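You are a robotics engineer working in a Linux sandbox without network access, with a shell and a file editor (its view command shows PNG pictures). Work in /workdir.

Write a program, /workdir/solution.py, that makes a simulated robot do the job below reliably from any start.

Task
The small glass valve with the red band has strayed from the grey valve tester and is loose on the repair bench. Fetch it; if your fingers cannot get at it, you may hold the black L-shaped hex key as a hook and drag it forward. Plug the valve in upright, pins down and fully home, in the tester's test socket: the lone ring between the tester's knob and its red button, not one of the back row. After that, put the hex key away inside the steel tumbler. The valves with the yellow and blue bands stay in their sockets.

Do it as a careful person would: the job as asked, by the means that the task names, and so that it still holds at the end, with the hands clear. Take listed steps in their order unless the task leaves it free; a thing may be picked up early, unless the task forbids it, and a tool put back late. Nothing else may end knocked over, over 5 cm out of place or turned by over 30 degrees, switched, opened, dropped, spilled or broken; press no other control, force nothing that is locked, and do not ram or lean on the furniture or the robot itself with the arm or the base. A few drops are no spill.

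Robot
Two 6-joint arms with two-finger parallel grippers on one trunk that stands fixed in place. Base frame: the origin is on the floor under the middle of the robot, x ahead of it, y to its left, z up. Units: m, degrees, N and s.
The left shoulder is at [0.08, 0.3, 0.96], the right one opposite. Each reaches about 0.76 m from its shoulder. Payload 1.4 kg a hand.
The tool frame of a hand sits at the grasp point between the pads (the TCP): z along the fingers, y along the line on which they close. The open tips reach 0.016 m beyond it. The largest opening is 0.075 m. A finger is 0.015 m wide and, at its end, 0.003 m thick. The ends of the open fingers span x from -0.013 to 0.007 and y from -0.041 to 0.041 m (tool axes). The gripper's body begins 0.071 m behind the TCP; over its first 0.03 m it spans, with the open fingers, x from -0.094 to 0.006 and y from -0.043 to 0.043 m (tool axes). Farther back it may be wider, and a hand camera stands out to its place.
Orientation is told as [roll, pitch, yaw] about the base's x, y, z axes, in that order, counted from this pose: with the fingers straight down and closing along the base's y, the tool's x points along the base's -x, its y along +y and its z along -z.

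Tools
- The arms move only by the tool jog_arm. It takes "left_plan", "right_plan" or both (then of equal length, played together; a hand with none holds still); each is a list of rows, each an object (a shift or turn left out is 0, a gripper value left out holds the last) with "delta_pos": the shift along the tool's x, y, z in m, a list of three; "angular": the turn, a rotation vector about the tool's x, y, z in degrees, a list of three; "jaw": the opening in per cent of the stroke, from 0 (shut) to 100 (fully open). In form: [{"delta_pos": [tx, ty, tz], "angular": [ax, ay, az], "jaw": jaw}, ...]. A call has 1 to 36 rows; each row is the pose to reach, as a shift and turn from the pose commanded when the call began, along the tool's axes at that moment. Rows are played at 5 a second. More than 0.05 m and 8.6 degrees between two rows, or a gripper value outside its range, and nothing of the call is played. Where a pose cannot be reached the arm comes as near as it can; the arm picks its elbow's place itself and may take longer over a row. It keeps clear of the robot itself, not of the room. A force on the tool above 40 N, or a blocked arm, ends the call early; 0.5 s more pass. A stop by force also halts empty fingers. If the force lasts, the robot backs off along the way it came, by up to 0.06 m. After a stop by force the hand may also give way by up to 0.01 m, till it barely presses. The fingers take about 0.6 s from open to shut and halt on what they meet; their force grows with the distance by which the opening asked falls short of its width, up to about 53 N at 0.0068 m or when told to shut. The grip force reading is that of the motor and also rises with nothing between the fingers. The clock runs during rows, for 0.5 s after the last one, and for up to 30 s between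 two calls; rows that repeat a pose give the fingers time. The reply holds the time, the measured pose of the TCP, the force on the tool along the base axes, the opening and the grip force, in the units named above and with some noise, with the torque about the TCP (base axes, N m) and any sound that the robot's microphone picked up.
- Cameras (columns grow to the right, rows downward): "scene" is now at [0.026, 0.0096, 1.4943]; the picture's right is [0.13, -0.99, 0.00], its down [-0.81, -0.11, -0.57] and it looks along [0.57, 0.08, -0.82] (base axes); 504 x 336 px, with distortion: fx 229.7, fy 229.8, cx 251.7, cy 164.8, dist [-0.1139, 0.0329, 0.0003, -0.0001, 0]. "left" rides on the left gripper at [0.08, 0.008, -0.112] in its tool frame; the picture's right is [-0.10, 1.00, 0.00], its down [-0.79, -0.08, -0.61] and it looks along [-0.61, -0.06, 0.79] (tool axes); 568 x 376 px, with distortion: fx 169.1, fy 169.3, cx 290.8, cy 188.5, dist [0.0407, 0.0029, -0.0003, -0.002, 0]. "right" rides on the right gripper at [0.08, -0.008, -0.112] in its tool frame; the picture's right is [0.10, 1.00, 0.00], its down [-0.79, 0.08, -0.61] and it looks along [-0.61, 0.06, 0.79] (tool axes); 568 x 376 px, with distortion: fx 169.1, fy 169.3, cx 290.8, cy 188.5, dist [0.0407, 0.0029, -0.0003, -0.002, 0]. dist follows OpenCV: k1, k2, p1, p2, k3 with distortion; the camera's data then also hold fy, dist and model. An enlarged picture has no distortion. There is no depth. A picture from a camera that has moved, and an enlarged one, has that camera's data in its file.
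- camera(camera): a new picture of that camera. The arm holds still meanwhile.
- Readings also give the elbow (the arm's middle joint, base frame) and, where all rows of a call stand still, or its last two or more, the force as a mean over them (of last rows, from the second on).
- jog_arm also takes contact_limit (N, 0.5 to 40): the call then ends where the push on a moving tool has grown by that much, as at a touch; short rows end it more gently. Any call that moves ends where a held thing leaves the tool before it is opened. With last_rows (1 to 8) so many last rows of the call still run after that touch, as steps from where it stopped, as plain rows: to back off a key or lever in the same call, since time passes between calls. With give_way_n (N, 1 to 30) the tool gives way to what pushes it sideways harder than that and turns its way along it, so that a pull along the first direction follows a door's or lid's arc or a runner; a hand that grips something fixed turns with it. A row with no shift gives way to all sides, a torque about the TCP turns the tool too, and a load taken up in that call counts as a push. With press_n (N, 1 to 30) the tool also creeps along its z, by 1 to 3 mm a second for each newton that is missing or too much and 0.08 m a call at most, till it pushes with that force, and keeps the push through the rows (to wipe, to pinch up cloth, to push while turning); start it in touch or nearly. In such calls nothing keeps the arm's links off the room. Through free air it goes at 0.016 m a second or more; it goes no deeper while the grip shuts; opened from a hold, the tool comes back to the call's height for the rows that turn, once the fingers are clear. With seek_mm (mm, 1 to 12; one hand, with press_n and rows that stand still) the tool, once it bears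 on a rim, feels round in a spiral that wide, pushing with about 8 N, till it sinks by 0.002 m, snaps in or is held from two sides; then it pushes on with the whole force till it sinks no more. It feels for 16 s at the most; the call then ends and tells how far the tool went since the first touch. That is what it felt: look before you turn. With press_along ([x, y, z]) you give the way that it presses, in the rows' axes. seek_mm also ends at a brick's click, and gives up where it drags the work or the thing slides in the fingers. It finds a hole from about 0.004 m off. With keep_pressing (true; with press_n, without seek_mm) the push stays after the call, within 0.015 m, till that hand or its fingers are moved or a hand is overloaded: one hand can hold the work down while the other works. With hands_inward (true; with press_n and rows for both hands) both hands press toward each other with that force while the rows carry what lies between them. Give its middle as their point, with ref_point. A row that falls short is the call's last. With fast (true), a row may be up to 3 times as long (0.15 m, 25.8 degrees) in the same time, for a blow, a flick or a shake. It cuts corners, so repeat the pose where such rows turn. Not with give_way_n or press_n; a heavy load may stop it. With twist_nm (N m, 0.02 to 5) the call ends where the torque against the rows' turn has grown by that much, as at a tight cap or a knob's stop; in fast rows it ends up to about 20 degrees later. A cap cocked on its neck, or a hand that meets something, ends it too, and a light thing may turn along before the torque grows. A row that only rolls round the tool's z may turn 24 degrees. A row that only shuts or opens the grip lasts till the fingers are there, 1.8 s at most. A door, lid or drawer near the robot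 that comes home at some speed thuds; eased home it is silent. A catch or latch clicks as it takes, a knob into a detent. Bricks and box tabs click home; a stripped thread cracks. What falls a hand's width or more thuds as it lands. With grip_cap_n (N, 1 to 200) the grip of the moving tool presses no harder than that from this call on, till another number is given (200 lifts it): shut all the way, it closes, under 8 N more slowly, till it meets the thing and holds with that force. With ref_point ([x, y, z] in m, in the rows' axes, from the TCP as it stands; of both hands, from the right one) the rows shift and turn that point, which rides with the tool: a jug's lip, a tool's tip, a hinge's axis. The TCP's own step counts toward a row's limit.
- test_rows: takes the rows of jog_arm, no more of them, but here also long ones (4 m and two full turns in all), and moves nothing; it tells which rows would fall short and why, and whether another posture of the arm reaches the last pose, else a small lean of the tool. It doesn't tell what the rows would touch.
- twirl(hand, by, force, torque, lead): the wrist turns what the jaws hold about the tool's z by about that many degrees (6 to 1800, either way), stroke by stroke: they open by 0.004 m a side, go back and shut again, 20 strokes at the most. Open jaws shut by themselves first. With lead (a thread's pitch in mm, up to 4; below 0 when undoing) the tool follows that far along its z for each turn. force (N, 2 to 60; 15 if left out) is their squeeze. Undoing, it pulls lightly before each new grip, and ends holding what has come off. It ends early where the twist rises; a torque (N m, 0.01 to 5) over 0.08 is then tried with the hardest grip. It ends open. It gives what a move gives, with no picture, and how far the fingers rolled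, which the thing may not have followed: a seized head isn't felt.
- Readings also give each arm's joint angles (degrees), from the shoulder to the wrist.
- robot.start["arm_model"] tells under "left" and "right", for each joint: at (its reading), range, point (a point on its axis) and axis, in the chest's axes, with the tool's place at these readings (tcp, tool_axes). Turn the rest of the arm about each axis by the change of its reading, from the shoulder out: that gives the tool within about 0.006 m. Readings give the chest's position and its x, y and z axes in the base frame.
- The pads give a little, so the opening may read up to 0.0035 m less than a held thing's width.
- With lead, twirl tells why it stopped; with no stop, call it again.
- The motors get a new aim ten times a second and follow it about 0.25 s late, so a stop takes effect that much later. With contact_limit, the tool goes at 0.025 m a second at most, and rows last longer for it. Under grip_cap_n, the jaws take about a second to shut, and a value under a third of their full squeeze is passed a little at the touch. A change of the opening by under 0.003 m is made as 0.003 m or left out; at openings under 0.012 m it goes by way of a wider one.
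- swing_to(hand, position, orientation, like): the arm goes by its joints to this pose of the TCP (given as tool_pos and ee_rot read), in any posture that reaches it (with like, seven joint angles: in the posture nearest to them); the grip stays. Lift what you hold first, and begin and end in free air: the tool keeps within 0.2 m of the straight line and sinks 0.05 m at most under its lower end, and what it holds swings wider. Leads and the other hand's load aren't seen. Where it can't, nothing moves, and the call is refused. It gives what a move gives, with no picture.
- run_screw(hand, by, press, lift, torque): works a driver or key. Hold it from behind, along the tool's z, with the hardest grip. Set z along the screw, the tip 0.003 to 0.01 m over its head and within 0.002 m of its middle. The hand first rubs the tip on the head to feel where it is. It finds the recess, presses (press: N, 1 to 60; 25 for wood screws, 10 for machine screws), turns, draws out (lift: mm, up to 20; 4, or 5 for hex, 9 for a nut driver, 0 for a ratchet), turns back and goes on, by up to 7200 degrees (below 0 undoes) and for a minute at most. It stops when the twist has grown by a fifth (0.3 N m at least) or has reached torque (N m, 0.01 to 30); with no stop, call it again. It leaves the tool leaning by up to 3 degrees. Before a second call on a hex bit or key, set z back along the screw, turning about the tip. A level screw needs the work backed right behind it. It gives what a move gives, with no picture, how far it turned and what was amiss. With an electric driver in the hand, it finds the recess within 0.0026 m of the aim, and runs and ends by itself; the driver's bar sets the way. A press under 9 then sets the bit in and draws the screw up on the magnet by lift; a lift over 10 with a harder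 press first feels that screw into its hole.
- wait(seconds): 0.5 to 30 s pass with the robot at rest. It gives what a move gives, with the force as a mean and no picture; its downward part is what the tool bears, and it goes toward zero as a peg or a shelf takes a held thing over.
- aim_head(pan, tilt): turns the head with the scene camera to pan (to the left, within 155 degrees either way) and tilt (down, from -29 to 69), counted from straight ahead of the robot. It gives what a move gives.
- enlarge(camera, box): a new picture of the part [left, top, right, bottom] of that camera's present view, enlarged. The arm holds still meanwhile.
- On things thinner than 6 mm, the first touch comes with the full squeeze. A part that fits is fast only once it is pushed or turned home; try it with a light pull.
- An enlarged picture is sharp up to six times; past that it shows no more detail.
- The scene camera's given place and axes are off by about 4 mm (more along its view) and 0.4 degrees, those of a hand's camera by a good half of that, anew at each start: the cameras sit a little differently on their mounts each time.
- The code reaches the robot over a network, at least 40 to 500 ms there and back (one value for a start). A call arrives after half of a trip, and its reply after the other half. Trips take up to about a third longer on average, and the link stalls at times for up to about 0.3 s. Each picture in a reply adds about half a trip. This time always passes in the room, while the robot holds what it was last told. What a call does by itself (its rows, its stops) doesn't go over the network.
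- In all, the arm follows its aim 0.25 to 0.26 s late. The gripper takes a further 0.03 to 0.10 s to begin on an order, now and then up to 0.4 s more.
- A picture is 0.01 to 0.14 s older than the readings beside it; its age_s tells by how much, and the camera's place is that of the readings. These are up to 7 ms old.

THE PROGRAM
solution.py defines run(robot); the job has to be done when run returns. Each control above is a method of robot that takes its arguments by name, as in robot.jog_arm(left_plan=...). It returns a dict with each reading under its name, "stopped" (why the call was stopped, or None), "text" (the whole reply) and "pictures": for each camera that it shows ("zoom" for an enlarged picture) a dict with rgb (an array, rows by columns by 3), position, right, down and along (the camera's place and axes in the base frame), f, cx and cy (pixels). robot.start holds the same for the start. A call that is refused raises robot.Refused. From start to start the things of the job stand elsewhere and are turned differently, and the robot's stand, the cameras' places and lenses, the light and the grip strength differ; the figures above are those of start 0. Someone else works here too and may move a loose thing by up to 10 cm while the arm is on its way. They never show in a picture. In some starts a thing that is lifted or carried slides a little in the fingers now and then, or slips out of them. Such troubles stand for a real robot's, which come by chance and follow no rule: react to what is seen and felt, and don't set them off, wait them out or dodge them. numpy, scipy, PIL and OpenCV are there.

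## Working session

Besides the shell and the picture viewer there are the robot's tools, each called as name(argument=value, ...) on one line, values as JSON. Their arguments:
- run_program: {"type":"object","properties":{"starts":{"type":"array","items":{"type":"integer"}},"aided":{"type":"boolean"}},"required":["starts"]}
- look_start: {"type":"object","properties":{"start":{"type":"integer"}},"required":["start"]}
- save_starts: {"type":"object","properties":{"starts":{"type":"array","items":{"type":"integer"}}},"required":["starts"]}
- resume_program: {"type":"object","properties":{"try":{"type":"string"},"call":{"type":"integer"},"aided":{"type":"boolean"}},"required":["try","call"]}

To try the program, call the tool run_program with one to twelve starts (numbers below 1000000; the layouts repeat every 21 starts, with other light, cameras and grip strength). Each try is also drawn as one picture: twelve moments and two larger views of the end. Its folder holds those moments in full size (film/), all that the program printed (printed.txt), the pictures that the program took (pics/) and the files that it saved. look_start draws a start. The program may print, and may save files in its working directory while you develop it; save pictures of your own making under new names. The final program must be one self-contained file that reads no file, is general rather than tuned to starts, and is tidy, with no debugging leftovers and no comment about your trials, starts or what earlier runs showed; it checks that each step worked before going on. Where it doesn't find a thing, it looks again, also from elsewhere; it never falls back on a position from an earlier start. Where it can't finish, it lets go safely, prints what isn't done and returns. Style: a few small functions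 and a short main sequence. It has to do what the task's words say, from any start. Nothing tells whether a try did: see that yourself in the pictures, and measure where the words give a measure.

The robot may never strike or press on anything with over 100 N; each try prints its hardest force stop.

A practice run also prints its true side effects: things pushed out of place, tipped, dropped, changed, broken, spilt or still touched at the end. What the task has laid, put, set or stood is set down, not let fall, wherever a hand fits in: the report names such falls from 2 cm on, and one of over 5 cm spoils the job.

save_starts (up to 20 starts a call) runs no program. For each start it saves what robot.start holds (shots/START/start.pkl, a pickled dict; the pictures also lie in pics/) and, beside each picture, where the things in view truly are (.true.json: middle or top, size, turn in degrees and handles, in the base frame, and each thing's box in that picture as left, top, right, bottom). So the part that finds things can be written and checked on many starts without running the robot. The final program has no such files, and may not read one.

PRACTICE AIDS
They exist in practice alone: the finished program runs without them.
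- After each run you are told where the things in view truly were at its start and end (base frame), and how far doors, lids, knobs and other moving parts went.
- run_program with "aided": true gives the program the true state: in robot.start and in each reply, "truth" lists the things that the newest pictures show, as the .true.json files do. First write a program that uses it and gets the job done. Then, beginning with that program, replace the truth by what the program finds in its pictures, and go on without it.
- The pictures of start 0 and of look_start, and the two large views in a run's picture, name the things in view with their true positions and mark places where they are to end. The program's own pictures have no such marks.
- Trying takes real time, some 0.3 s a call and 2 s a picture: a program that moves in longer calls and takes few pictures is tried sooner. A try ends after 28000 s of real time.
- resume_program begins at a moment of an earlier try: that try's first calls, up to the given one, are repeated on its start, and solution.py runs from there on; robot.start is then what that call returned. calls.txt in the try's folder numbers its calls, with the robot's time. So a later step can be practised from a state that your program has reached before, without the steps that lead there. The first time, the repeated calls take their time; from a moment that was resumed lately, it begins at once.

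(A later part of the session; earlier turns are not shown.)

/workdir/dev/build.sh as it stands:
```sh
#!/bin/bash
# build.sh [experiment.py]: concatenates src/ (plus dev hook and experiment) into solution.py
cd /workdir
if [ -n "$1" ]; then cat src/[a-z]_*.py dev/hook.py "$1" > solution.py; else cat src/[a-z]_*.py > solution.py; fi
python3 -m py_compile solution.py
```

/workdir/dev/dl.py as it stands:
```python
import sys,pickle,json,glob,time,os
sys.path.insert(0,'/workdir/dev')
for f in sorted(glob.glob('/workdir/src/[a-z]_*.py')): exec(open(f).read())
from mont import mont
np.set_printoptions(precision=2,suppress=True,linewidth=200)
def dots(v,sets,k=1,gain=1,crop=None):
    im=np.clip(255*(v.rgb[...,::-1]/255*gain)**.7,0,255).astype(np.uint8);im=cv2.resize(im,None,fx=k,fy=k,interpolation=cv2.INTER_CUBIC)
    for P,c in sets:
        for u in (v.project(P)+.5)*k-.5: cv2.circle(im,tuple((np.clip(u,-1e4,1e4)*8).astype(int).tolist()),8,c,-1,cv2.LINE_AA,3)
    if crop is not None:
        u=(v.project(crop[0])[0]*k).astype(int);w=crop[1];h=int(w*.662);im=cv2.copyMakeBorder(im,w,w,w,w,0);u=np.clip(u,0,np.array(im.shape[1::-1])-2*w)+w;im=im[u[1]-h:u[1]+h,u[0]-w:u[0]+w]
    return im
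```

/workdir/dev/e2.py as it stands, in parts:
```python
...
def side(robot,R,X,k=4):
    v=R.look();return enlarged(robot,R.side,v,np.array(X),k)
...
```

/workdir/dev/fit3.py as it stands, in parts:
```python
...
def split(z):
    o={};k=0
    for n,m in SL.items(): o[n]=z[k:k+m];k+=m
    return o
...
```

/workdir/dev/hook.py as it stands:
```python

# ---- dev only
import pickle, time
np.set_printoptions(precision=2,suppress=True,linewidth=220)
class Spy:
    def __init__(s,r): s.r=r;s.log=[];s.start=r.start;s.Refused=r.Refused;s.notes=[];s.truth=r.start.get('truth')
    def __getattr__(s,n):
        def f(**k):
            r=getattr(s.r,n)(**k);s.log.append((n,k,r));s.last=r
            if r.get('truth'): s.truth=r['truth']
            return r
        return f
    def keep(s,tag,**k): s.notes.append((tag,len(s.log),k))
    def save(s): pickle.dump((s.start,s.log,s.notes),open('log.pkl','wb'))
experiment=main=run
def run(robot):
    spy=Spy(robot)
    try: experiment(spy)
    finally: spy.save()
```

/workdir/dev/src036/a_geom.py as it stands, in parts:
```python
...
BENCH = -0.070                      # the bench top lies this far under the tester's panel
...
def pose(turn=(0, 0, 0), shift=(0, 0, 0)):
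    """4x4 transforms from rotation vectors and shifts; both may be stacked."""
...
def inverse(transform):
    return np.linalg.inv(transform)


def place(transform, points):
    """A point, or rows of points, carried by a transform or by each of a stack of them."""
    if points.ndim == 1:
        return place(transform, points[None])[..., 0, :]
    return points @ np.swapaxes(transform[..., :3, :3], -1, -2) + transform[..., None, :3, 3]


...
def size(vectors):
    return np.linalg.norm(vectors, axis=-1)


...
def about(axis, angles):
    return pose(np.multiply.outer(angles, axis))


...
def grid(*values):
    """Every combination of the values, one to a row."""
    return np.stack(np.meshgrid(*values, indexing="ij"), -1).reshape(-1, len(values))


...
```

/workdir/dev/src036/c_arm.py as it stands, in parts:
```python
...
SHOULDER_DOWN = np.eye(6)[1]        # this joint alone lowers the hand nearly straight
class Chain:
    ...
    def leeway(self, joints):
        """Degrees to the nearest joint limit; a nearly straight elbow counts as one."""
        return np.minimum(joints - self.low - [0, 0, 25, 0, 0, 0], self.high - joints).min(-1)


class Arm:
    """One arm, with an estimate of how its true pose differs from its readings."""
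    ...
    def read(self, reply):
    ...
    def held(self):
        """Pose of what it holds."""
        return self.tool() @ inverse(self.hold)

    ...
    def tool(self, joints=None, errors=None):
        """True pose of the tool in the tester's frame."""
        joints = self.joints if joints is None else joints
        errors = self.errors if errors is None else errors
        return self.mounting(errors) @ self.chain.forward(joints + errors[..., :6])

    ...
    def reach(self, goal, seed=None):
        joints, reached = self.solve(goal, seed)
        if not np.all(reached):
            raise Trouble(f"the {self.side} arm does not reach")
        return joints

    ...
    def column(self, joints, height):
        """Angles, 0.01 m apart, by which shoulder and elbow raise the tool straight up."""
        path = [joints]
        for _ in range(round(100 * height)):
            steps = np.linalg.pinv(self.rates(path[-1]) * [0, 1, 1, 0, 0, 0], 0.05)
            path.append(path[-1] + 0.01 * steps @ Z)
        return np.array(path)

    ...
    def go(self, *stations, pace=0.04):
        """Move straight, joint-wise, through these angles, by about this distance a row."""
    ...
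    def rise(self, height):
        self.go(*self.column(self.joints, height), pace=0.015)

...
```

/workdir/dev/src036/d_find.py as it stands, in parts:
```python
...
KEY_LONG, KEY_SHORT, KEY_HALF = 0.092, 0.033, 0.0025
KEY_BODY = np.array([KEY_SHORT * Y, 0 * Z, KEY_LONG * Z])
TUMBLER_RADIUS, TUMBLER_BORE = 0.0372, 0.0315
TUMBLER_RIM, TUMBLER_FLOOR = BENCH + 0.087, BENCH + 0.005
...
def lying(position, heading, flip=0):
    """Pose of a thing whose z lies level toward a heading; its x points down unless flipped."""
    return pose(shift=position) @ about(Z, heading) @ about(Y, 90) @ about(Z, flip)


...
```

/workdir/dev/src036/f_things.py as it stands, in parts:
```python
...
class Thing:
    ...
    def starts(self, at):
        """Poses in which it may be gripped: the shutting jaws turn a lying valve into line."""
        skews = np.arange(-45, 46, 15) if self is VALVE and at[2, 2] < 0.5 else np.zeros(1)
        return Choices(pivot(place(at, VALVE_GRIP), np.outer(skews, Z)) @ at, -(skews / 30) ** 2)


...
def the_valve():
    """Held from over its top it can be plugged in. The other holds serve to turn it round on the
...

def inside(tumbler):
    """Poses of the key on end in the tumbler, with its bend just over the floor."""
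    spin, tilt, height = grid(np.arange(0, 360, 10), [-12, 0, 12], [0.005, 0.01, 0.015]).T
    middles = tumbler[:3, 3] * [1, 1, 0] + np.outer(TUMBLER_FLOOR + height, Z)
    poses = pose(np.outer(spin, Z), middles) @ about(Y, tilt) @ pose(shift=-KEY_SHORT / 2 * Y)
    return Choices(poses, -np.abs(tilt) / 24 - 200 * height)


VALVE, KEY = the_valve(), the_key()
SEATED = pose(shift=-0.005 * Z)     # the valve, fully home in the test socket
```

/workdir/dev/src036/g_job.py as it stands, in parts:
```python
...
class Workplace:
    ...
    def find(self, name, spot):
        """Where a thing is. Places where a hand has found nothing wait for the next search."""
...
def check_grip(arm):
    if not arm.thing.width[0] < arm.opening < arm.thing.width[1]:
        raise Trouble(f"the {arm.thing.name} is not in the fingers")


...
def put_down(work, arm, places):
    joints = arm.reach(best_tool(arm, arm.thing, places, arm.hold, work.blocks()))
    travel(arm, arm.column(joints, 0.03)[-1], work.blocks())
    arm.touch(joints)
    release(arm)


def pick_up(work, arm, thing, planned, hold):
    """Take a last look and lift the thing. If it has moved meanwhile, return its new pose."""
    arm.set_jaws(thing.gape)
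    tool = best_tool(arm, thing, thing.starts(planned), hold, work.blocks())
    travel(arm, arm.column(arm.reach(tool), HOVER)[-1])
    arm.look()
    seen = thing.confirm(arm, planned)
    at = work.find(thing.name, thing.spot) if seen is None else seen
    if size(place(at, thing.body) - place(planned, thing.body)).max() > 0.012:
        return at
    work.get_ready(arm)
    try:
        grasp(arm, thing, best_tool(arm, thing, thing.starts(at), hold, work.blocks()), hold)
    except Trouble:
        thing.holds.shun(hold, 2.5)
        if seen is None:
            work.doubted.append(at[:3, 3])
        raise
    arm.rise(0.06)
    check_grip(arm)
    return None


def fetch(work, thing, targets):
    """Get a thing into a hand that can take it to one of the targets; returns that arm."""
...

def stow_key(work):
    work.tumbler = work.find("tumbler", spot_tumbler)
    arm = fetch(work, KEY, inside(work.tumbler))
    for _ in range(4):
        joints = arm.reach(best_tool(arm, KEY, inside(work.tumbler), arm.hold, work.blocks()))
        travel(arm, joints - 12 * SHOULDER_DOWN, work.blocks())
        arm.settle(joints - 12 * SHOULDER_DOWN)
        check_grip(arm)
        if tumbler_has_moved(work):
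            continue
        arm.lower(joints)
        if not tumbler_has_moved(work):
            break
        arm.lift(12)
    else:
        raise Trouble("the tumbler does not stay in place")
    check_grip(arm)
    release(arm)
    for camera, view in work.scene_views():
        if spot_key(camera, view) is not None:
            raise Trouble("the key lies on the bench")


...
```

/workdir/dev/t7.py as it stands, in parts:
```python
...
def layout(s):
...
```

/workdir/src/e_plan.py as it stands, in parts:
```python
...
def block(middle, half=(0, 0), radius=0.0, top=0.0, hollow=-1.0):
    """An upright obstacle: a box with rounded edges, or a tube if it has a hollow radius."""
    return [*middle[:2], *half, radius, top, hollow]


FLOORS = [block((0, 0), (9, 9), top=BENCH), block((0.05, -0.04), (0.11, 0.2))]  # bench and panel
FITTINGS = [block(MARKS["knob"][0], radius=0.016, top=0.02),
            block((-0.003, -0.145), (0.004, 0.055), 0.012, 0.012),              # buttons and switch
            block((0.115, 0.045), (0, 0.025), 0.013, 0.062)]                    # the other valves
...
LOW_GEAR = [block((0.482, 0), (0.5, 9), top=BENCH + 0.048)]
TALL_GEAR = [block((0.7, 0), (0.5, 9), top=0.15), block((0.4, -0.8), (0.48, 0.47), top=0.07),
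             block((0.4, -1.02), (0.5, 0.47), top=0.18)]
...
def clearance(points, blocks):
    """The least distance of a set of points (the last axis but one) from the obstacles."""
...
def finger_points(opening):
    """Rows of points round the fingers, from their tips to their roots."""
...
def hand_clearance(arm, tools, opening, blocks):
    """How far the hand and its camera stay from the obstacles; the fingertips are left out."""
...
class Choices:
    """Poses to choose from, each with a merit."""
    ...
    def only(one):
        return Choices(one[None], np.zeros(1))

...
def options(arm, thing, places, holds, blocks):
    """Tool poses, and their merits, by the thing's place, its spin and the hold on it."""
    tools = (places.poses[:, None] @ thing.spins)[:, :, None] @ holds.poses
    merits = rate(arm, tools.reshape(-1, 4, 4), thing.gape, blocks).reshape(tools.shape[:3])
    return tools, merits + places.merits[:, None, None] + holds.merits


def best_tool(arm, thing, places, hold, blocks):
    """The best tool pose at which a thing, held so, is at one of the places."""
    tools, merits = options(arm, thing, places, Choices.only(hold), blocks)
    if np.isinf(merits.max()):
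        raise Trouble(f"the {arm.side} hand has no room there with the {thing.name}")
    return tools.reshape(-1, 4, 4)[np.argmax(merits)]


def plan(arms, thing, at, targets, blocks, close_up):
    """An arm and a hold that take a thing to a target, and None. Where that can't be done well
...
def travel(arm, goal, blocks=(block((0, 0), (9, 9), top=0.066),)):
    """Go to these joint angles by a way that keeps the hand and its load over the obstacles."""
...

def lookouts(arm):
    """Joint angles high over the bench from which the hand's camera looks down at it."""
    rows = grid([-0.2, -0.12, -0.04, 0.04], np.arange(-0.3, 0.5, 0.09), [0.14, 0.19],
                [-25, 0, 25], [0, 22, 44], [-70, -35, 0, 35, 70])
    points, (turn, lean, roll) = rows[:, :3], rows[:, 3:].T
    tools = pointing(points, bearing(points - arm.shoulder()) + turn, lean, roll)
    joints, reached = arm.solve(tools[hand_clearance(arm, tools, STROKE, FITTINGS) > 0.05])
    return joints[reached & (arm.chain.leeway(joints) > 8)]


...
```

```bash
cd /workdir; cat > dev/t44.py <<'E'
# exposure of the key's carry: t44.py N starts...   (MODE env: old|new)
exec(open('/workdir/dev/t7.py').read().split("if __name__")[0])
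if os.environ.get('PRE'): exec(open(os.environ['PRE']).read())
def clutter(view,key): return []
PATH=[]
def fake(self,path,jaw=None,may_block=False): PATH.extend(path);self.joints=self.commanded=path[-1]
Arm.play=fake
BASE=[block((.0165,.305),(.0465,.077),top=BENCH+.008),block((.05,-.04),(.106,.2))]
L=np.r_[np.linspace(KEY_SHORT*Y,0*Z,8),np.linspace(0*Z,KEY_LONG*Z,20)];COM=np.array([0,.0044,.034])
class W:
    def blocks(s): return s.b
def carry_old(w,a):
    a.rise(.06)
def carry_new(w,a):
    a.rise(.03);upend(w,a)
N=int(sys.argv[1]);allr=[]
for s in map(int,sys.argv[2:]):
    rng=np.random.default_rng(s)
    r,arms,T,S=layout(s);arms=[a for a in arms if len(lookouts(a))>50];I=inverse(S)
    tum=pose(shift=place(I,np.array([T['steel tumbler']['centre']]))[0]*[1,1,0]+TUMBLER_RIM*Z) if 'steel tumbler' in T else pose(shift=[-.1,-.15,TUMBLER_RIM])
    w=W();w.tumbler=tum;w.b=FITTINGS+[block((0,0),radius=.013,top=.062),block(tum[:2,3],radius=TUMBLER_RADIUS,top=TUMBLER_RIM,hollow=.031)];out=[]
    while len(out)<N:
        at=lying([rng.uniform(-.125,-.07),rng.uniform(.05,.3),BENCH+KEY_HALF],rng.uniform(0,360),180*rng.integers(2))@pose(shift=-KEY_BODY.max(0)/2)
        if clearance(place(at,L),BASE)<.008 or place(at,L)[:,0].min()<-.16: continue
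        for a in arms: a.errors=np.r_[rng.normal(size=6)*[.7,.7,.9,2.5,1,1.5],rng.normal(size=3)*.7,rng.normal(size=3)*.004,np.zeros(6)]
        try:
            a,h,rest=plan(arms,KEY,at,inside(tum),w.b,None)
            if rest is not None: at=rest;a,h,rest=plan(arms,KEY,at,inside(tum),w.b,None)
        except Trouble: out.append('noplan');continue
        if rest is not None: out.append('again');continue
        row=[]
        for f in (carry_old,carry_new)[:2 if 'upend' in globals() else 1]:
            a.joints=a.commanded=a.reach(at@h);a.thing,a.hold,a.opening=KEY,h,.004;PATH.clear();t=time.time()
            try: f(w,a)
            except Trouble as e: row.append('FAIL');continue
            n0=len(PATH);j=a.reach(best_tool(a,KEY,inside(tum),h,w.b));travel(a,j-12*SHOULDER_DOWN,w.b)
            P=np.array(PATH);tl=a.tool(P);K=tl@inverse(h);c=place(K,COM);lev=K[:,2,2]<.7
            far=np.cumsum(np.r_[0,size(np.diff(tl[:,:3,3],axis=0))])>.04
            room=np.minimum(hand_clearance(a,tl[far],.004,FLOORS+w.b),clearance(place(K[far],L),FLOORS+w.b)).min()
            row.append('h%.0f x%.0f r%.0f n%d'%(1e3*(c[lev,2].max()-BENCH),1e3*c[:,0].min(),1e3*room,len(P)))
        a.thing=None;out.append(a.side[0]+' '+' > '.join(row))
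    print(s,'tum',(tum[:2,3]*1e3).round(),' | '.join(out),flush=True)
E
time python3 dev/t44.py 4 1 2 4 11 13 2>&1 | cut -c1-220
```

```text
1 tum [ -99. -128.] l h120 x-122 r29 n36 | l h137 x-132 r30 n27 | l h120 x-122 r28 n34 | l h126 x-100 r27 n29
Traceback (most recent call last):
  File "/workdir/dev/t44.py", line 19, in <module>
    r,arms,T,S=layout(s);arms=[a for a in arms if len(lookouts(a))>50];I=inverse(S)
               ~~~~~~^^^
  File "<string>", line 6, in layout
FileNotFoundError: [Errno 2] No such file or directory: '/workdir/shots/2/pics/000_scene.true.json'
real	0m46.780s
user	0m44.803s
sys	0m1.811s
```

```bash
cd /workdir; ls shots | tr '\n' ' '; cat > /tmp/pre1.py <<'E'
MARG=float(os.environ.get('MARG',.015));UH=float(os.environ.get('UH',.03));WY=float(os.environ.get('WY',5))
def travel(arm, goal, blocks=(block((0, 0), (9, 9), top=0.066),), margin=0.028):
    up, down = (arm.column(joints, 0.24)[::2] for joints in (arm.commanded, goal))
    lifts, blocks = grid(range(len(up)), range(len(down))), [*FLOORS, *blocks]
    lifts = lifts[np.argsort(lifts.sum(1), kind="stable")]
    starts, ends = up[lifts[:, 0]], down[lifts[:, 1]]
    tools = arm.tool(np.linspace(starts, ends, 24))
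    tips = place(tools, np.r_[finger_points(arm.opening)[0], arm.load])
    room = np.minimum(hand_clearance(arm, tools, arm.opening, blocks),
                      clearance(tips, blocks + LOW_GEAR + TALL_GEAR)).min(0)
    room[np.minimum(arm.chain.leeway(starts), arm.chain.leeway(ends)) < 0] = -1
    first, last = lifts[np.argmax(np.minimum(room, margin))]
    arm.go(*up[:first + 1], *down[last::-1])
def upend(work, arm):
    y, spin, tilt = grid(np.arange(-0.2, 0.3, 0.05), np.arange(0, 360, 15), [-15, 0, 15]).T
    poses = pose(np.outer(spin, Z), np.outer(y, Y) + [-0.105, 0, BENCH + UH]) @ about(Y, tilt) @ pose(shift=-KEY_SHORT / 2 * Y)
    free = clearance(place(poses, KEY.body), work.blocks()) > 0.03
    far = size(poses[:, :3, 3] - place(arm.held(), KEY_BODY).mean(0))
    tool = best_tool(arm, KEY, Choices(poses, np.where(free, -WY * far, -np.inf)), arm.hold, work.blocks())
    travel(arm, arm.reach(tool), work.blocks(), MARG)
E
(PRE=/tmp/pre1.py python3 dev/t44.py 5 1 4 > /tmp/a.txt 2>&1 & PRE=/tmp/pre1.py python3 dev/t44.py 5 11 13 > /tmp/b.txt 2>&1; wait); cat /tmp/a.txt /tmp/b.txt | cut -c1-300
```

```text
0 1 10 11 12 13 14 15 16 17 18 19 20 21 3 4 44 5 6 7 8 9 1 tum [ -99. -128.] l h120 x-122 r29 n36 > h45 x-122 r19 n40 | l h137 x-132 r30 n27 > h51 x-132 r19 n38 | l h120 x-122 r28 n34 > h45 x-122 r19 n39 | l h126 x-100 r27 n29 > h40 x-101 r15 n36 | l h139 x-99 r16 n36 > h55 x-125 r17 n42
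4 tum [ -77. -293.] l h209 x-122 r29 n40 > h40 x-123 r15 n46 | l h132 x-122 r30 n30 > h43 x-122 r17 n39 | l h191 x-106 r6 n33 > h95 x-124 r11 n52 | l h188 x-100 r29 n46 > h49 x-105 r24 n55 | l h154 x-105 r20 n36 > h51 x-113 r18 n42
11 tum [ -99. -112.] l h143 x-101 r29 n33 > h52 x-101 r15 n39 | l h142 x-114 r33 n29 > h46 x-114 r21 n39 | l h132 x-107 r2 n31 > h95 x-107 r8 n40 | l h160 x-93 r31 n32 > h56 x-93 r20 n40 | r h141 x-106 r2 n36 > h97 x-106 r7 n43
13 tum [-112. -111.] l h105 x-122 r29 n33 > h48 x-128 r23 n39 | l h120 x-123 r28 n27 > h40 x-123 r16 n36 | l h116 x-114 r24 n28 > h44 x-114 r18 n38 | l h105 x-122 r28 n33 > h49 x-129 r23 n40 | l h138 x-115 r32 n36 > h55 x-134 r18 n40
```

```bash
cd /workdir; python3 - <<'E'
p='/workdir/src/e_plan.py';s=open(p).read()
old=s[s.index('    lifts, blocks = grid(range(len(up))'):s.index('    room[np.minimum(arm.chain.leeway(starts)')]
new='''    lifts = grid(range(len(up)), range(len(down)))
    lifts = lifts[np.argsort(lifts.sum(1), kind="stable")]
    starts, ends = up[lifts[:, 0]], down[lifts[:, 1]]
    tools = arm.tool(np.linspace(starts, ends, 24))
    tips = place(tools, np.r_[finger_points(arm.opening)[0], arm.load])
    skim = 0.012 if arm.thing is KEY else 0         # held by the very fingertips, it is kept low
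    room = np.min([hand_clearance(arm, tools, arm.opening, [*FLOORS, *blocks]),
                   clearance(tips, [*blocks, *LOW_GEAR, *TALL_GEAR]),
                   clearance(tips, FLOORS) + skim], axis=(0, 1))
'''
open(p,'w').write(s.replace(old,new))

p='/workdir/src/f_things.py';s=open(p).read()
old=s[s.index('def inside(tumbler):'):s.index('VALVE, KEY = the_valve()')]
new='''def on_end(spots, merits):
    """Poses of the key on end, turned any way, with its short arm at one of these spots."""
    spot, spin, tilt = grid(range(len(spots)), range(0, 360, 10), [-12, 0, 12]).T
    poses = pose(np.outer(spin, Z), spots[spot]) @ about(Y, tilt) @ pose(shift=-KEY_SHORT / 2 * Y)
    return Choices(poses, merits[spot] - np.abs(tilt) / 24)


def inside(tumbler):
    heights = np.array([0.005, 0.01, 0.015])
    return on_end(tumbler[:3, 3] * [1, 1, 0] + np.outer(TUMBLER_FLOOR + heights, Z), -200 * heights)


'''
open(p,'w').write(s.replace(old,new))

p='/workdir/src/g_job.py';s=open(p).read()
s=s.replace('''    arm.rise(0.06)
    check_grip(arm)
''','''    arm.rise(0.03)
    check_grip(arm)
''')
s=s.replace('''def stow_key(work):
    work.tumbler = work.find("tumbler", spot_tumbler)
    arm = fetch(work, KEY, inside(work.tumbler))
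''','''def upend(work, arm):
    """Turn the key on end low over the bench, away from its edge, before it is raised."""
    spots = grid([-0.105], np.arange(-0.2, 0.3, 0.05), [BENCH + 0.032])
    spots = spots[clearance(spots[:, None], work.blocks()) > 0.05]
    places = on_end(spots, -5 * size(spots - place(arm.held(), KEY_BODY).mean(0)))
    travel(arm, arm.reach(best_tool(arm, KEY, places, arm.hold, work.blocks())), work.blocks())


def stow_key(work):
    work.tumbler = work.find("tumbler", spot_tumbler)
    arm = fetch(work, KEY, inside(work.tumbler))
    upend(work, arm)
''')
open(p,'w').write(s)
E
dev/build.sh dev/x0.py; (python3 dev/t44.py 4 1 44 8 > /tmp/a.txt 2>&1 & (python3 dev/rp.py 036_start166 | grep -v -E "^[0-9]+ (key|tum|body|cal) " | head -16;python3 dev/rp.py 036_start160 | grep -v -E "^[0-9]+ (tum|body|cal) " | sed -n '/plan key/,$p' | head -24 ) > /tmp/b.txt 2>&1; wait); cat /tmp/a.txt /tmp/b.txt | cut -c1-260
```

```text
1 tum [ -99. -128.] l h94 x-122 r15 n33 > h42 x-122 r16 n43 | l h105 x-132 r18 n27 > h89 x-132 r21 n43 | l h95 x-122 r15 n33 > h42 x-122 r17 n43 | l h115 x-100 r19 n28 > h110 x-107 r22 n39
44 tum [ -46. -276.] l h191 x-122 r33 n31 > h61 x-155 r23 n53 | l h225 x-122 r28 n38 > h42 x-124 r19 n46 | l h189 x-122 r32 n31 > h52 x-133 r26 n49 | l h194 x-86 r10 n29 > h106 x-151 r10 n52
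8 tum [ -92. -296.] l h189 x-113 r31 n41 > h47 x-113 r21 n53 | l h109 x-122 r26 n35 > h53 x-126 r19 n41 | l h161 x-122 r30 n37 > h52 x-122 r25 n49 | l h183 x-133 r25 n32 > h43 x-133 r18 n50
== 036_start166 137 calls
13 plan valve left hold 15 [-35.  45.]
25 plan valve left hold 19 None
29 confirm valve [ 74.8 261.3 -37. ]
36 grip 19.5 [ 74.6 260.3 -37. ]
37   moved valve [ 76 260   9] yaw0 tilt3
37 grip 19.5 [ 75.4 259.4  11. ]
A try went wrong: the left hand has no room there with the valve.
37 grip 19.5 [ 75.4 259.4  11. ]
38   moved valve [-34 129  68] yaw-17 tilt3
39   moved valve [-35 129  56] yaw-18 tilt2
40   moved valve [-36 130  44] yaw-18 tilt1
41   moved valve [-36 130  33] yaw-18 tilt0
42 touch [ 1.4 -0.9 -1.4] tips 108.2
48 band 0.66 [-33.7 128.6  33. ] [0. 0. 1.] [-34 129  33] yaw-18 tilt0
48 plan valve right hold 10 None
67 plan key left hold 124 [-72.7 281.6]
71 confirm key [-107.6  109.6  -67.5]
76 touch [ 0.2 -0.4  1.4] tips 1.4
77 grip 4.1 [-108.4  109.2  -67.6]
78   moved key [-109  106  -10] yaw-68 tilt6
78 grip 4.1 [-109.3  109.2   -9.7]
79   moved key [-109  250  -37] yaw60 tilt3
80   moved key [-107  249  -54] yaw60 tilt2
81   moved key [-106  251  -60] yaw60 tilt1
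82   moved key [-108  252  -67] yaw60 tilt0
83 touch [0.4 0.1 0.4] tips 1.8
88 key 1.20 [-110.  250.  -68.] [-108  252  -68] yaw60 tilt0
89 key 1.20 [-112.  250.  -68.] [-108  252  -68] yaw60 tilt0
89 plan key left hold 16 None
94 confirm key [-111.4  250.   -67.5]
96   moved key [-88 339 -68] yaw61 tilt0
99 touch [ 0.   1.2 -0.9] tips -1.0
A try went wrong: the key is not in the fingers.
110 key 1.20 [-91. 337. -68.] [-88 339 -68] yaw61 tilt0
111 key 1.20 [-93. 336. -68.] [-88 339 -68] yaw61 tilt0
111 plan key left hold 22 None
116 confirm key [-87.5 335.3 -67.5]
121 touch [ 0.1  0.2 -2. ] tips -2.1
122 grip 4.1 [-87.5 335.3 -67.4]
```

```bash
cd /workdir; cat > /tmp/pre2.py <<'E'
def travel(arm, goal, blocks=(block((0, 0), (9, 9), top=0.066),)):
    up, down = (arm.column(joints, 0.24)[::2] for joints in (arm.commanded, goal))
    lifts = grid(range(len(up)), range(len(down)))
    lifts = lifts[np.argsort(lifts.sum(1), kind="stable")]
    starts, ends = up[lifts[:, 0]], down[lifts[:, 1]]
    tools = arm.tool(np.linspace(starts, ends, 24))
    tips = place(tools, np.r_[finger_points(arm.opening)[0], arm.load])
    skim = 0.012
    parts=np.array([hand_clearance(arm, tools, arm.opening, [*FLOORS]),hand_clearance(arm, tools, arm.opening, [*blocks]),
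                   clearance(tips, [*blocks, *LOW_GEAR, *TALL_GEAR]),
                   clearance(tips, FLOORS[:1]) + skim,clearance(tips, FLOORS[1:]) + skim])
    room = np.min(parts, axis=(0, 1))
    room[np.minimum(arm.chain.leeway(starts), arm.chain.leeway(ends)) < 0] = -1
    first, last = lifts[np.argmax(np.minimum(room, 0.028))]
    if 'upend' in [f.name for f in __import__('traceback').extract_stack()] and first>1:
        k=np.flatnonzero((lifts==[1,1]).all(1))[0];print('   lift',first,last,'at (1,1):',(parts[:,:,k].min(1)*1e3).round(),parts[:,:,k].argmin(1))
    arm.go(*up[:first + 1], *down[last::-1])
E
(PRE=/tmp/pre2.py python3 dev/t44.py 6 1 44 > /tmp/a.txt 2>&1 & PRE=/tmp/pre2.py python3 dev/t44.py 6 11 4 > /tmp/b.txt 2>&1; wait); cat /tmp/a.txt /tmp/b.txt | sed -E 's/[lr] h[0-9]+ x-?[0-9]+ r-?[0-9]+ n[0-9]+ > //g' | cut -c1-260
```

```text
   lift 3 2 at (1,1): [17. 28. 55. 14. 42.] [ 6  4 14 12  9]
   lift 4 1 at (1,1): [15. 48. 48. 23. 26.] [12  5  0 13 13]
   lift 3 1 at (1,1): [41. 66. 58. 19. 28.] [ 0  5  0 14  0]
   lift 2 3 at (1,1): [25. 65. 54. 10. 35.] [14  9  0 13 15]
1 tum [ -99. -128.] h42 x-122 r16 n43 | h89 x-132 r21 n43 | h42 x-122 r17 n43 | h110 x-107 r22 n39 | h94 x-130 r15 n41 | h72 x-103 r21 n42
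   lift 4 0 at (1,1): [29. 58. 51. 39. 24.] [ 0  5  0 16  0]
44 tum [ -46. -276.] h61 x-155 r23 n53 | h42 x-124 r19 n46 | h52 x-133 r26 n49 | h106 x-151 r10 n52 | h55 x-96 r19 n53 | h43 x-125 r19 n46
   lift 3 0 at (1,1): [ 49. 102.  39.  32.  14.] [18 18  4 15  0]
   lift 3 4 at (1,1): [47. 98. 37. 27.  7.] [18 12  5 14  5]
   lift 3 6 at (1,1): [24. 59. 47. 10. 17.] [15 12  1 13  1]
11 tum [ -99. -112.] h61 x-101 r19 n42 | h50 x-114 r18 n40 | h95 x-111 r8 n40 | h60 x-101 r21 n43 | h95 x-113 r7 n45 | h109 x-99 r5 n46
   lift 3 0 at (1,1): [36. 71. 48. 37. 18.] [16  8  0 15  0]
   lift 3 0 at (1,1): [17. 52. 63. 38. 33.] [ 0  0  0 13  0]
   lift 2 0 at (1,1): [27. 50. 68. 37. 43.] [ 0 11 20 15 18]
4 tum [ -77. -293.] h45 x-122 r20 n47 | h49 x-122 r21 n35 | h95 x-122 r11 n51 | h49 x-106 r24 n53 | h87 x-112 r18 n40 | h73 x-135 r19 n39
```

```bash
cd /workdir; python3 - <<'E'
p='/workdir/src/e_plan.py';s=open(p).read()
old=s[s.index('def travel(arm, goal'):s.index('def lookouts(arm):')]
new='''def room_along(arm, starts, ends, blocks):
    """How far the hand and its load stay from the obstacles on straight ways, joint-wise."""
    tools, blocks = arm.tool(np.linspace(*np.broadcast_arrays(starts, ends), 24)), FLOORS + blocks
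    tips = place(tools, np.r_[finger_points(arm.opening)[0], arm.load])
    return np.minimum(hand_clearance(arm, tools, arm.opening, blocks),
                      clearance(tips, blocks + LOW_GEAR + TALL_GEAR)).min(0)


def travel(arm, goal, blocks=None, low=False):
    """Go to these joint angles by a way that keeps the hand and its load over the obstacles;
    if none are given, over the height of them all."""
    up, down = (arm.column(joints, 0.24)[::2] for joints in (arm.commanded, goal))
    lifts = grid(range(len(up)), range(len(down)))
    lifts = lifts[np.argsort(lifts.sum(1), kind="stable")]
    starts, ends = up[lifts[:, 0]], down[lifts[:, 1]]
    room = room_along(arm, starts, ends, blocks or [block((0, 0), (9, 9), top=0.066)])
    room[np.minimum(arm.chain.leeway(starts), arm.chain.leeway(ends)) < 0] = -1
    first, last = lifts[np.argmax(np.minimum(room, 0.016 if low else 0.028))]
    arm.go(*up[:first + 1], *down[last::-1])


'''
open(p,'w').write(s.replace(old,new))
p='/workdir/src/g_job.py';s=open(p).read()
s=s.replace('''    travel(arm, arm.column(joints, 0.03)[-1], work.blocks())
''','''    travel(arm, arm.column(joints, 0.03)[-1], work.blocks(), low=arm.thing is KEY)
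''')
s=s.replace('''    travel(arm, arm.reach(best_tool(arm, KEY, places, arm.hold, work.blocks())), work.blocks())
''','''    tool = best_tool(arm, KEY, places, arm.hold, work.blocks())
    travel(arm, arm.reach(tool), work.blocks(), low=True)
''')
open(p,'w').write(s)
E
cat > /tmp/pre3.py <<'E'
def upend(work, arm):
    spots = grid([-0.105], np.arange(-0.2, 0.3, 0.05), [BENCH + 0.032])
    spots = spots[clearance(spots[:, None], work.blocks()) > 0.05]
    places = on_end(spots, -5 * size(spots - place(arm.held(), KEY_BODY).mean(0)))
    tools, merits = options(arm, KEY, places, Choices.only(arm.hold), work.blocks())
    usable=merits>merits.max()-3
    goals=arm.reach(tools[usable])
    room=room_along(arm,arm.column(arm.commanded,.02)[-1],goals,work.blocks())
    travel(arm, goals[np.argmax(merits[usable]+200*np.minimum(room,.02))], work.blocks(), low=True)
E
sed -i 's/for f in (carry_old,carry_new).*/for f in (carry_new,):/' dev/t44.py
(python3 dev/t44.py 8 1 44 11 4 > /tmp/a.txt 2>&1 & PRE=/tmp/pre3.py python3 dev/t44.py 8 1 44 11 4 > /tmp/b.txt 2>&1; wait); cat /tmp/a.txt /tmp/b.txt | sed -E 's/ n[0-9]+//g' | cut -c1-260
```

```text
1 tum [ -99. -128.] l h42 x-122 r16 | l h51 x-132 r19 | l h42 x-122 r17 | l h71 x-107 r20 | l h94 x-130 r15 | l h60 x-103 r17 | l h43 x-115 r18 | l h46 x-122 r21
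44 tum [ -46. -276.] l h50 x-154 r20 | l h42 x-124 r19 | l h44 x-134 r19 | l h106 x-151 r10 | l h55 x-96 r19 | l h43 x-125 r19 | l h49 x-149 r20 | l h68 x-97 r18
11 tum [ -99. -112.] l h61 x-101 r19 | l h50 x-114 r22 | l h95 x-111 r8 | l h60 x-101 r18 | r h95 x-113 r7 | r h109 x-99 r5 | l h60 x-109 r17 | l h49 x-114 r21
4 tum [ -77. -293.] l h45 x-122 r20 | l h47 x-122 r21 | l h95 x-122 r11 | l h49 x-106 r24 | l h50 x-113 r18 | l h43 x-135 r18 | l h91 x-120 r11 | l h50 x-126 r23
1 tum [ -99. -128.] l h51 x-129 r27 | l h53 x-132 r20 | l h51 x-130 r27 | l h55 x-111 r22 | l h96 x-171 r15 | l h61 x-146 r22 | l h45 x-131 r16 | l h53 x-140 r24
44 tum [ -46. -276.] l h50 x-154 r20 | l h46 x-129 r19 | l h50 x-155 r20 | l h106 x-151 r10 | l h64 x-129 r25 | l h46 x-129 r19 | l h49 x-149 r20 | l h63 x-140 r24
11 tum [ -99. -112.] l h63 x-126 r24 | l h44 x-124 r16 | l h95 x-111 r8 | l h61 x-116 r23 | r h98 x-111 r7 | r h93 x-101 r5 | l h61 x-159 r22 | l h43 x-124 r16
4 tum [ -77. -293.] l h43 x-127 r17 | l h51 x-122 r26 | l h95 x-122 r11 | l h54 x-107 r26 | l h49 x-115 r18 | l h52 x-141 r23 | l h91 x-120 r11 | l h45 x-134 r17
```

```bash
cd /workdir
grep -n "low=" src/*.py; sed -n '/^def upend/,/^def let_go/p' src/g_job.py; python3 - <<'E'
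p='/workdir/dev/t44.py';s=open(p).read()
s=s.replace("row.append('h%.0f x%.0f r%.0f n%d'%(1e3*(c[lev,2].max()-BENCH),1e3*c[:,0].min(),1e3*room,len(P)))","row.append('h%.0f x%.0f/%.0f r%.0f'%(1e3*(c[lev,2].max()-BENCH),1e3*c[:n0,0].min(),1e3*c[n0:,0].min(),1e3*room))")
open(p,'w').write(s)
E
(python3 dev/t44.py 7 44 6 > /tmp/a.txt 2>&1 & python3 dev/t44.py 7 8 3 > /tmp/b.txt 2>&1; wait); cat /tmp/a.txt /tmp/b.txt | cut -c1-260
```

```text
src/e_plan.py:3:def block(middle, half=(0, 0), radius=0.0, top=0.0, hollow=-1.0):
src/e_plan.py:143:def travel(arm, goal, blocks=None, low=False):
src/g_job.py:129:    travel(arm, arm.column(joints, 0.03)[-1], work.blocks(), low=arm.thing is KEY)
src/g_job.py:250:    travel(arm, arm.reach(tool), work.blocks(), low=True)
def upend(work, arm):
    """Turn the key on end low over the bench, away from its edge, before it is raised."""
    spots = grid([-0.105], np.arange(-0.2, 0.3, 0.05), [BENCH + 0.032])
    spots = spots[clearance(spots[:, None], work.blocks()) > 0.05]
    places = on_end(spots, -5 * size(spots - place(arm.held(), KEY_BODY).mean(0)))
    tool = best_tool(arm, KEY, places, arm.hold, work.blocks())
    travel(arm, arm.reach(tool), work.blocks(), low=True)


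def stow_key(work):
    work.tumbler = work.find("tumbler", spot_tumbler)
    arm = fetch(work, KEY, inside(work.tumbler))
    upend(work, arm)
    for _ in range(4):
        joints = arm.reach(best_tool(arm, KEY, inside(work.tumbler), arm.hold, work.blocks()))
        travel(arm, joints - 12 * SHOULDER_DOWN, work.blocks())
        arm.settle(joints - 12 * SHOULDER_DOWN)
        check_grip(arm)
        if tumbler_has_moved(work):
            continue
        arm.lower(joints)
        if not tumbler_has_moved(work):
            break
        arm.lift(12)
    else:
        raise Trouble("the tumbler does not stay in place")
    check_grip(arm)
    release(arm)
    for camera, view in work.scene_views():
        if spot_key(camera, view) is not None:
            raise Trouble("the key lies on the bench")


def let_go(work):
44 tum [ -46. -276.] l h50 x-154/-87 r20 | l h42 x-124/-99 r19 | l h44 x-134/-91 r19 | l h106 x-151/-106 r10 | l h55 x-96/-87 r19 | l h43 x-125/-99 r19 | l h49 x-149/-88 r20
6 tum [-113. -134.] l h48 x-124/-97 r12 | l h42 x-130/-109 r13 | l h48 x-129/-93 r13 | l h93 x-122/-109 r12 | l h55 x-103/-107 r12 | l h48 x-124/-97 r13 | l h45 x-134/-109 r15
8 tum [ -92. -296.] l h47 x-113/-105 r21 | l h48 x-125/-99 r21 | l h53 x-122/-103 r21 | l h43 x-133/-103 r18 | l h50 x-122/-103 r22 | l h113 x-105/-103 r13 | l h68 x-107/-105 r26
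3 tum [-102. -140.] l h50 x-122/-103 r21 | l h51 x-122/-105 r21 | l h49 x-122/-103 r20 | l h50 x-122/-103 r21 | l h59 x-122/-108 r17 | l h44 x-122/-101 r17 | l h50 x-122/-103 r21
```

```bash
cd /workdir; python3 - <<'E'
p='/workdir/dev/t44.py';s=open(p).read()
s=s.replace("        a.thing=None;out","""            if os.environ.get('WHY'):
                hc=hand_clearance(a,tl,.004,FLOORS+w.b);kc=clearance(place(K,L),FLOORS+w.b);print(n0,len(P),'hand',(hc*1e3).round().astype(int)[::2],'key',(kc*1e3).round().astype(int)[::2])
        a.thing=None;out""")
open(p,'w').write(s)
E
WHY=1 python3 dev/t44.py 2 6 | cut -c1-330
```

```text
24 38 hand [ 16  36  40  48  53  47  41  38  48  59  78  47  59  98 101  81  64 100  88] key [11 28 27 24 22 21 23 29 38 37 32 32 36 27 46 50 47 34 12]
24 38 hand [ 16  25  18  32  34  34  35  35  34  46  50  42  59  90 100  76  79  96  88] key [12 30 29 27 24 20 18 18 22 30 32 28 30 27 45 49 48 34 13]
6 tum [-113. -134.] l h48 x-124/-97 r12 | l h42 x-130/-109 r13
```

```bash
cd /workdir; dev/build.sh dev/x0.py; rm -rf dev/src037; cp -r src dev/src037; awk 'length>100' src/*.py | wc -l
```

```text
0
```

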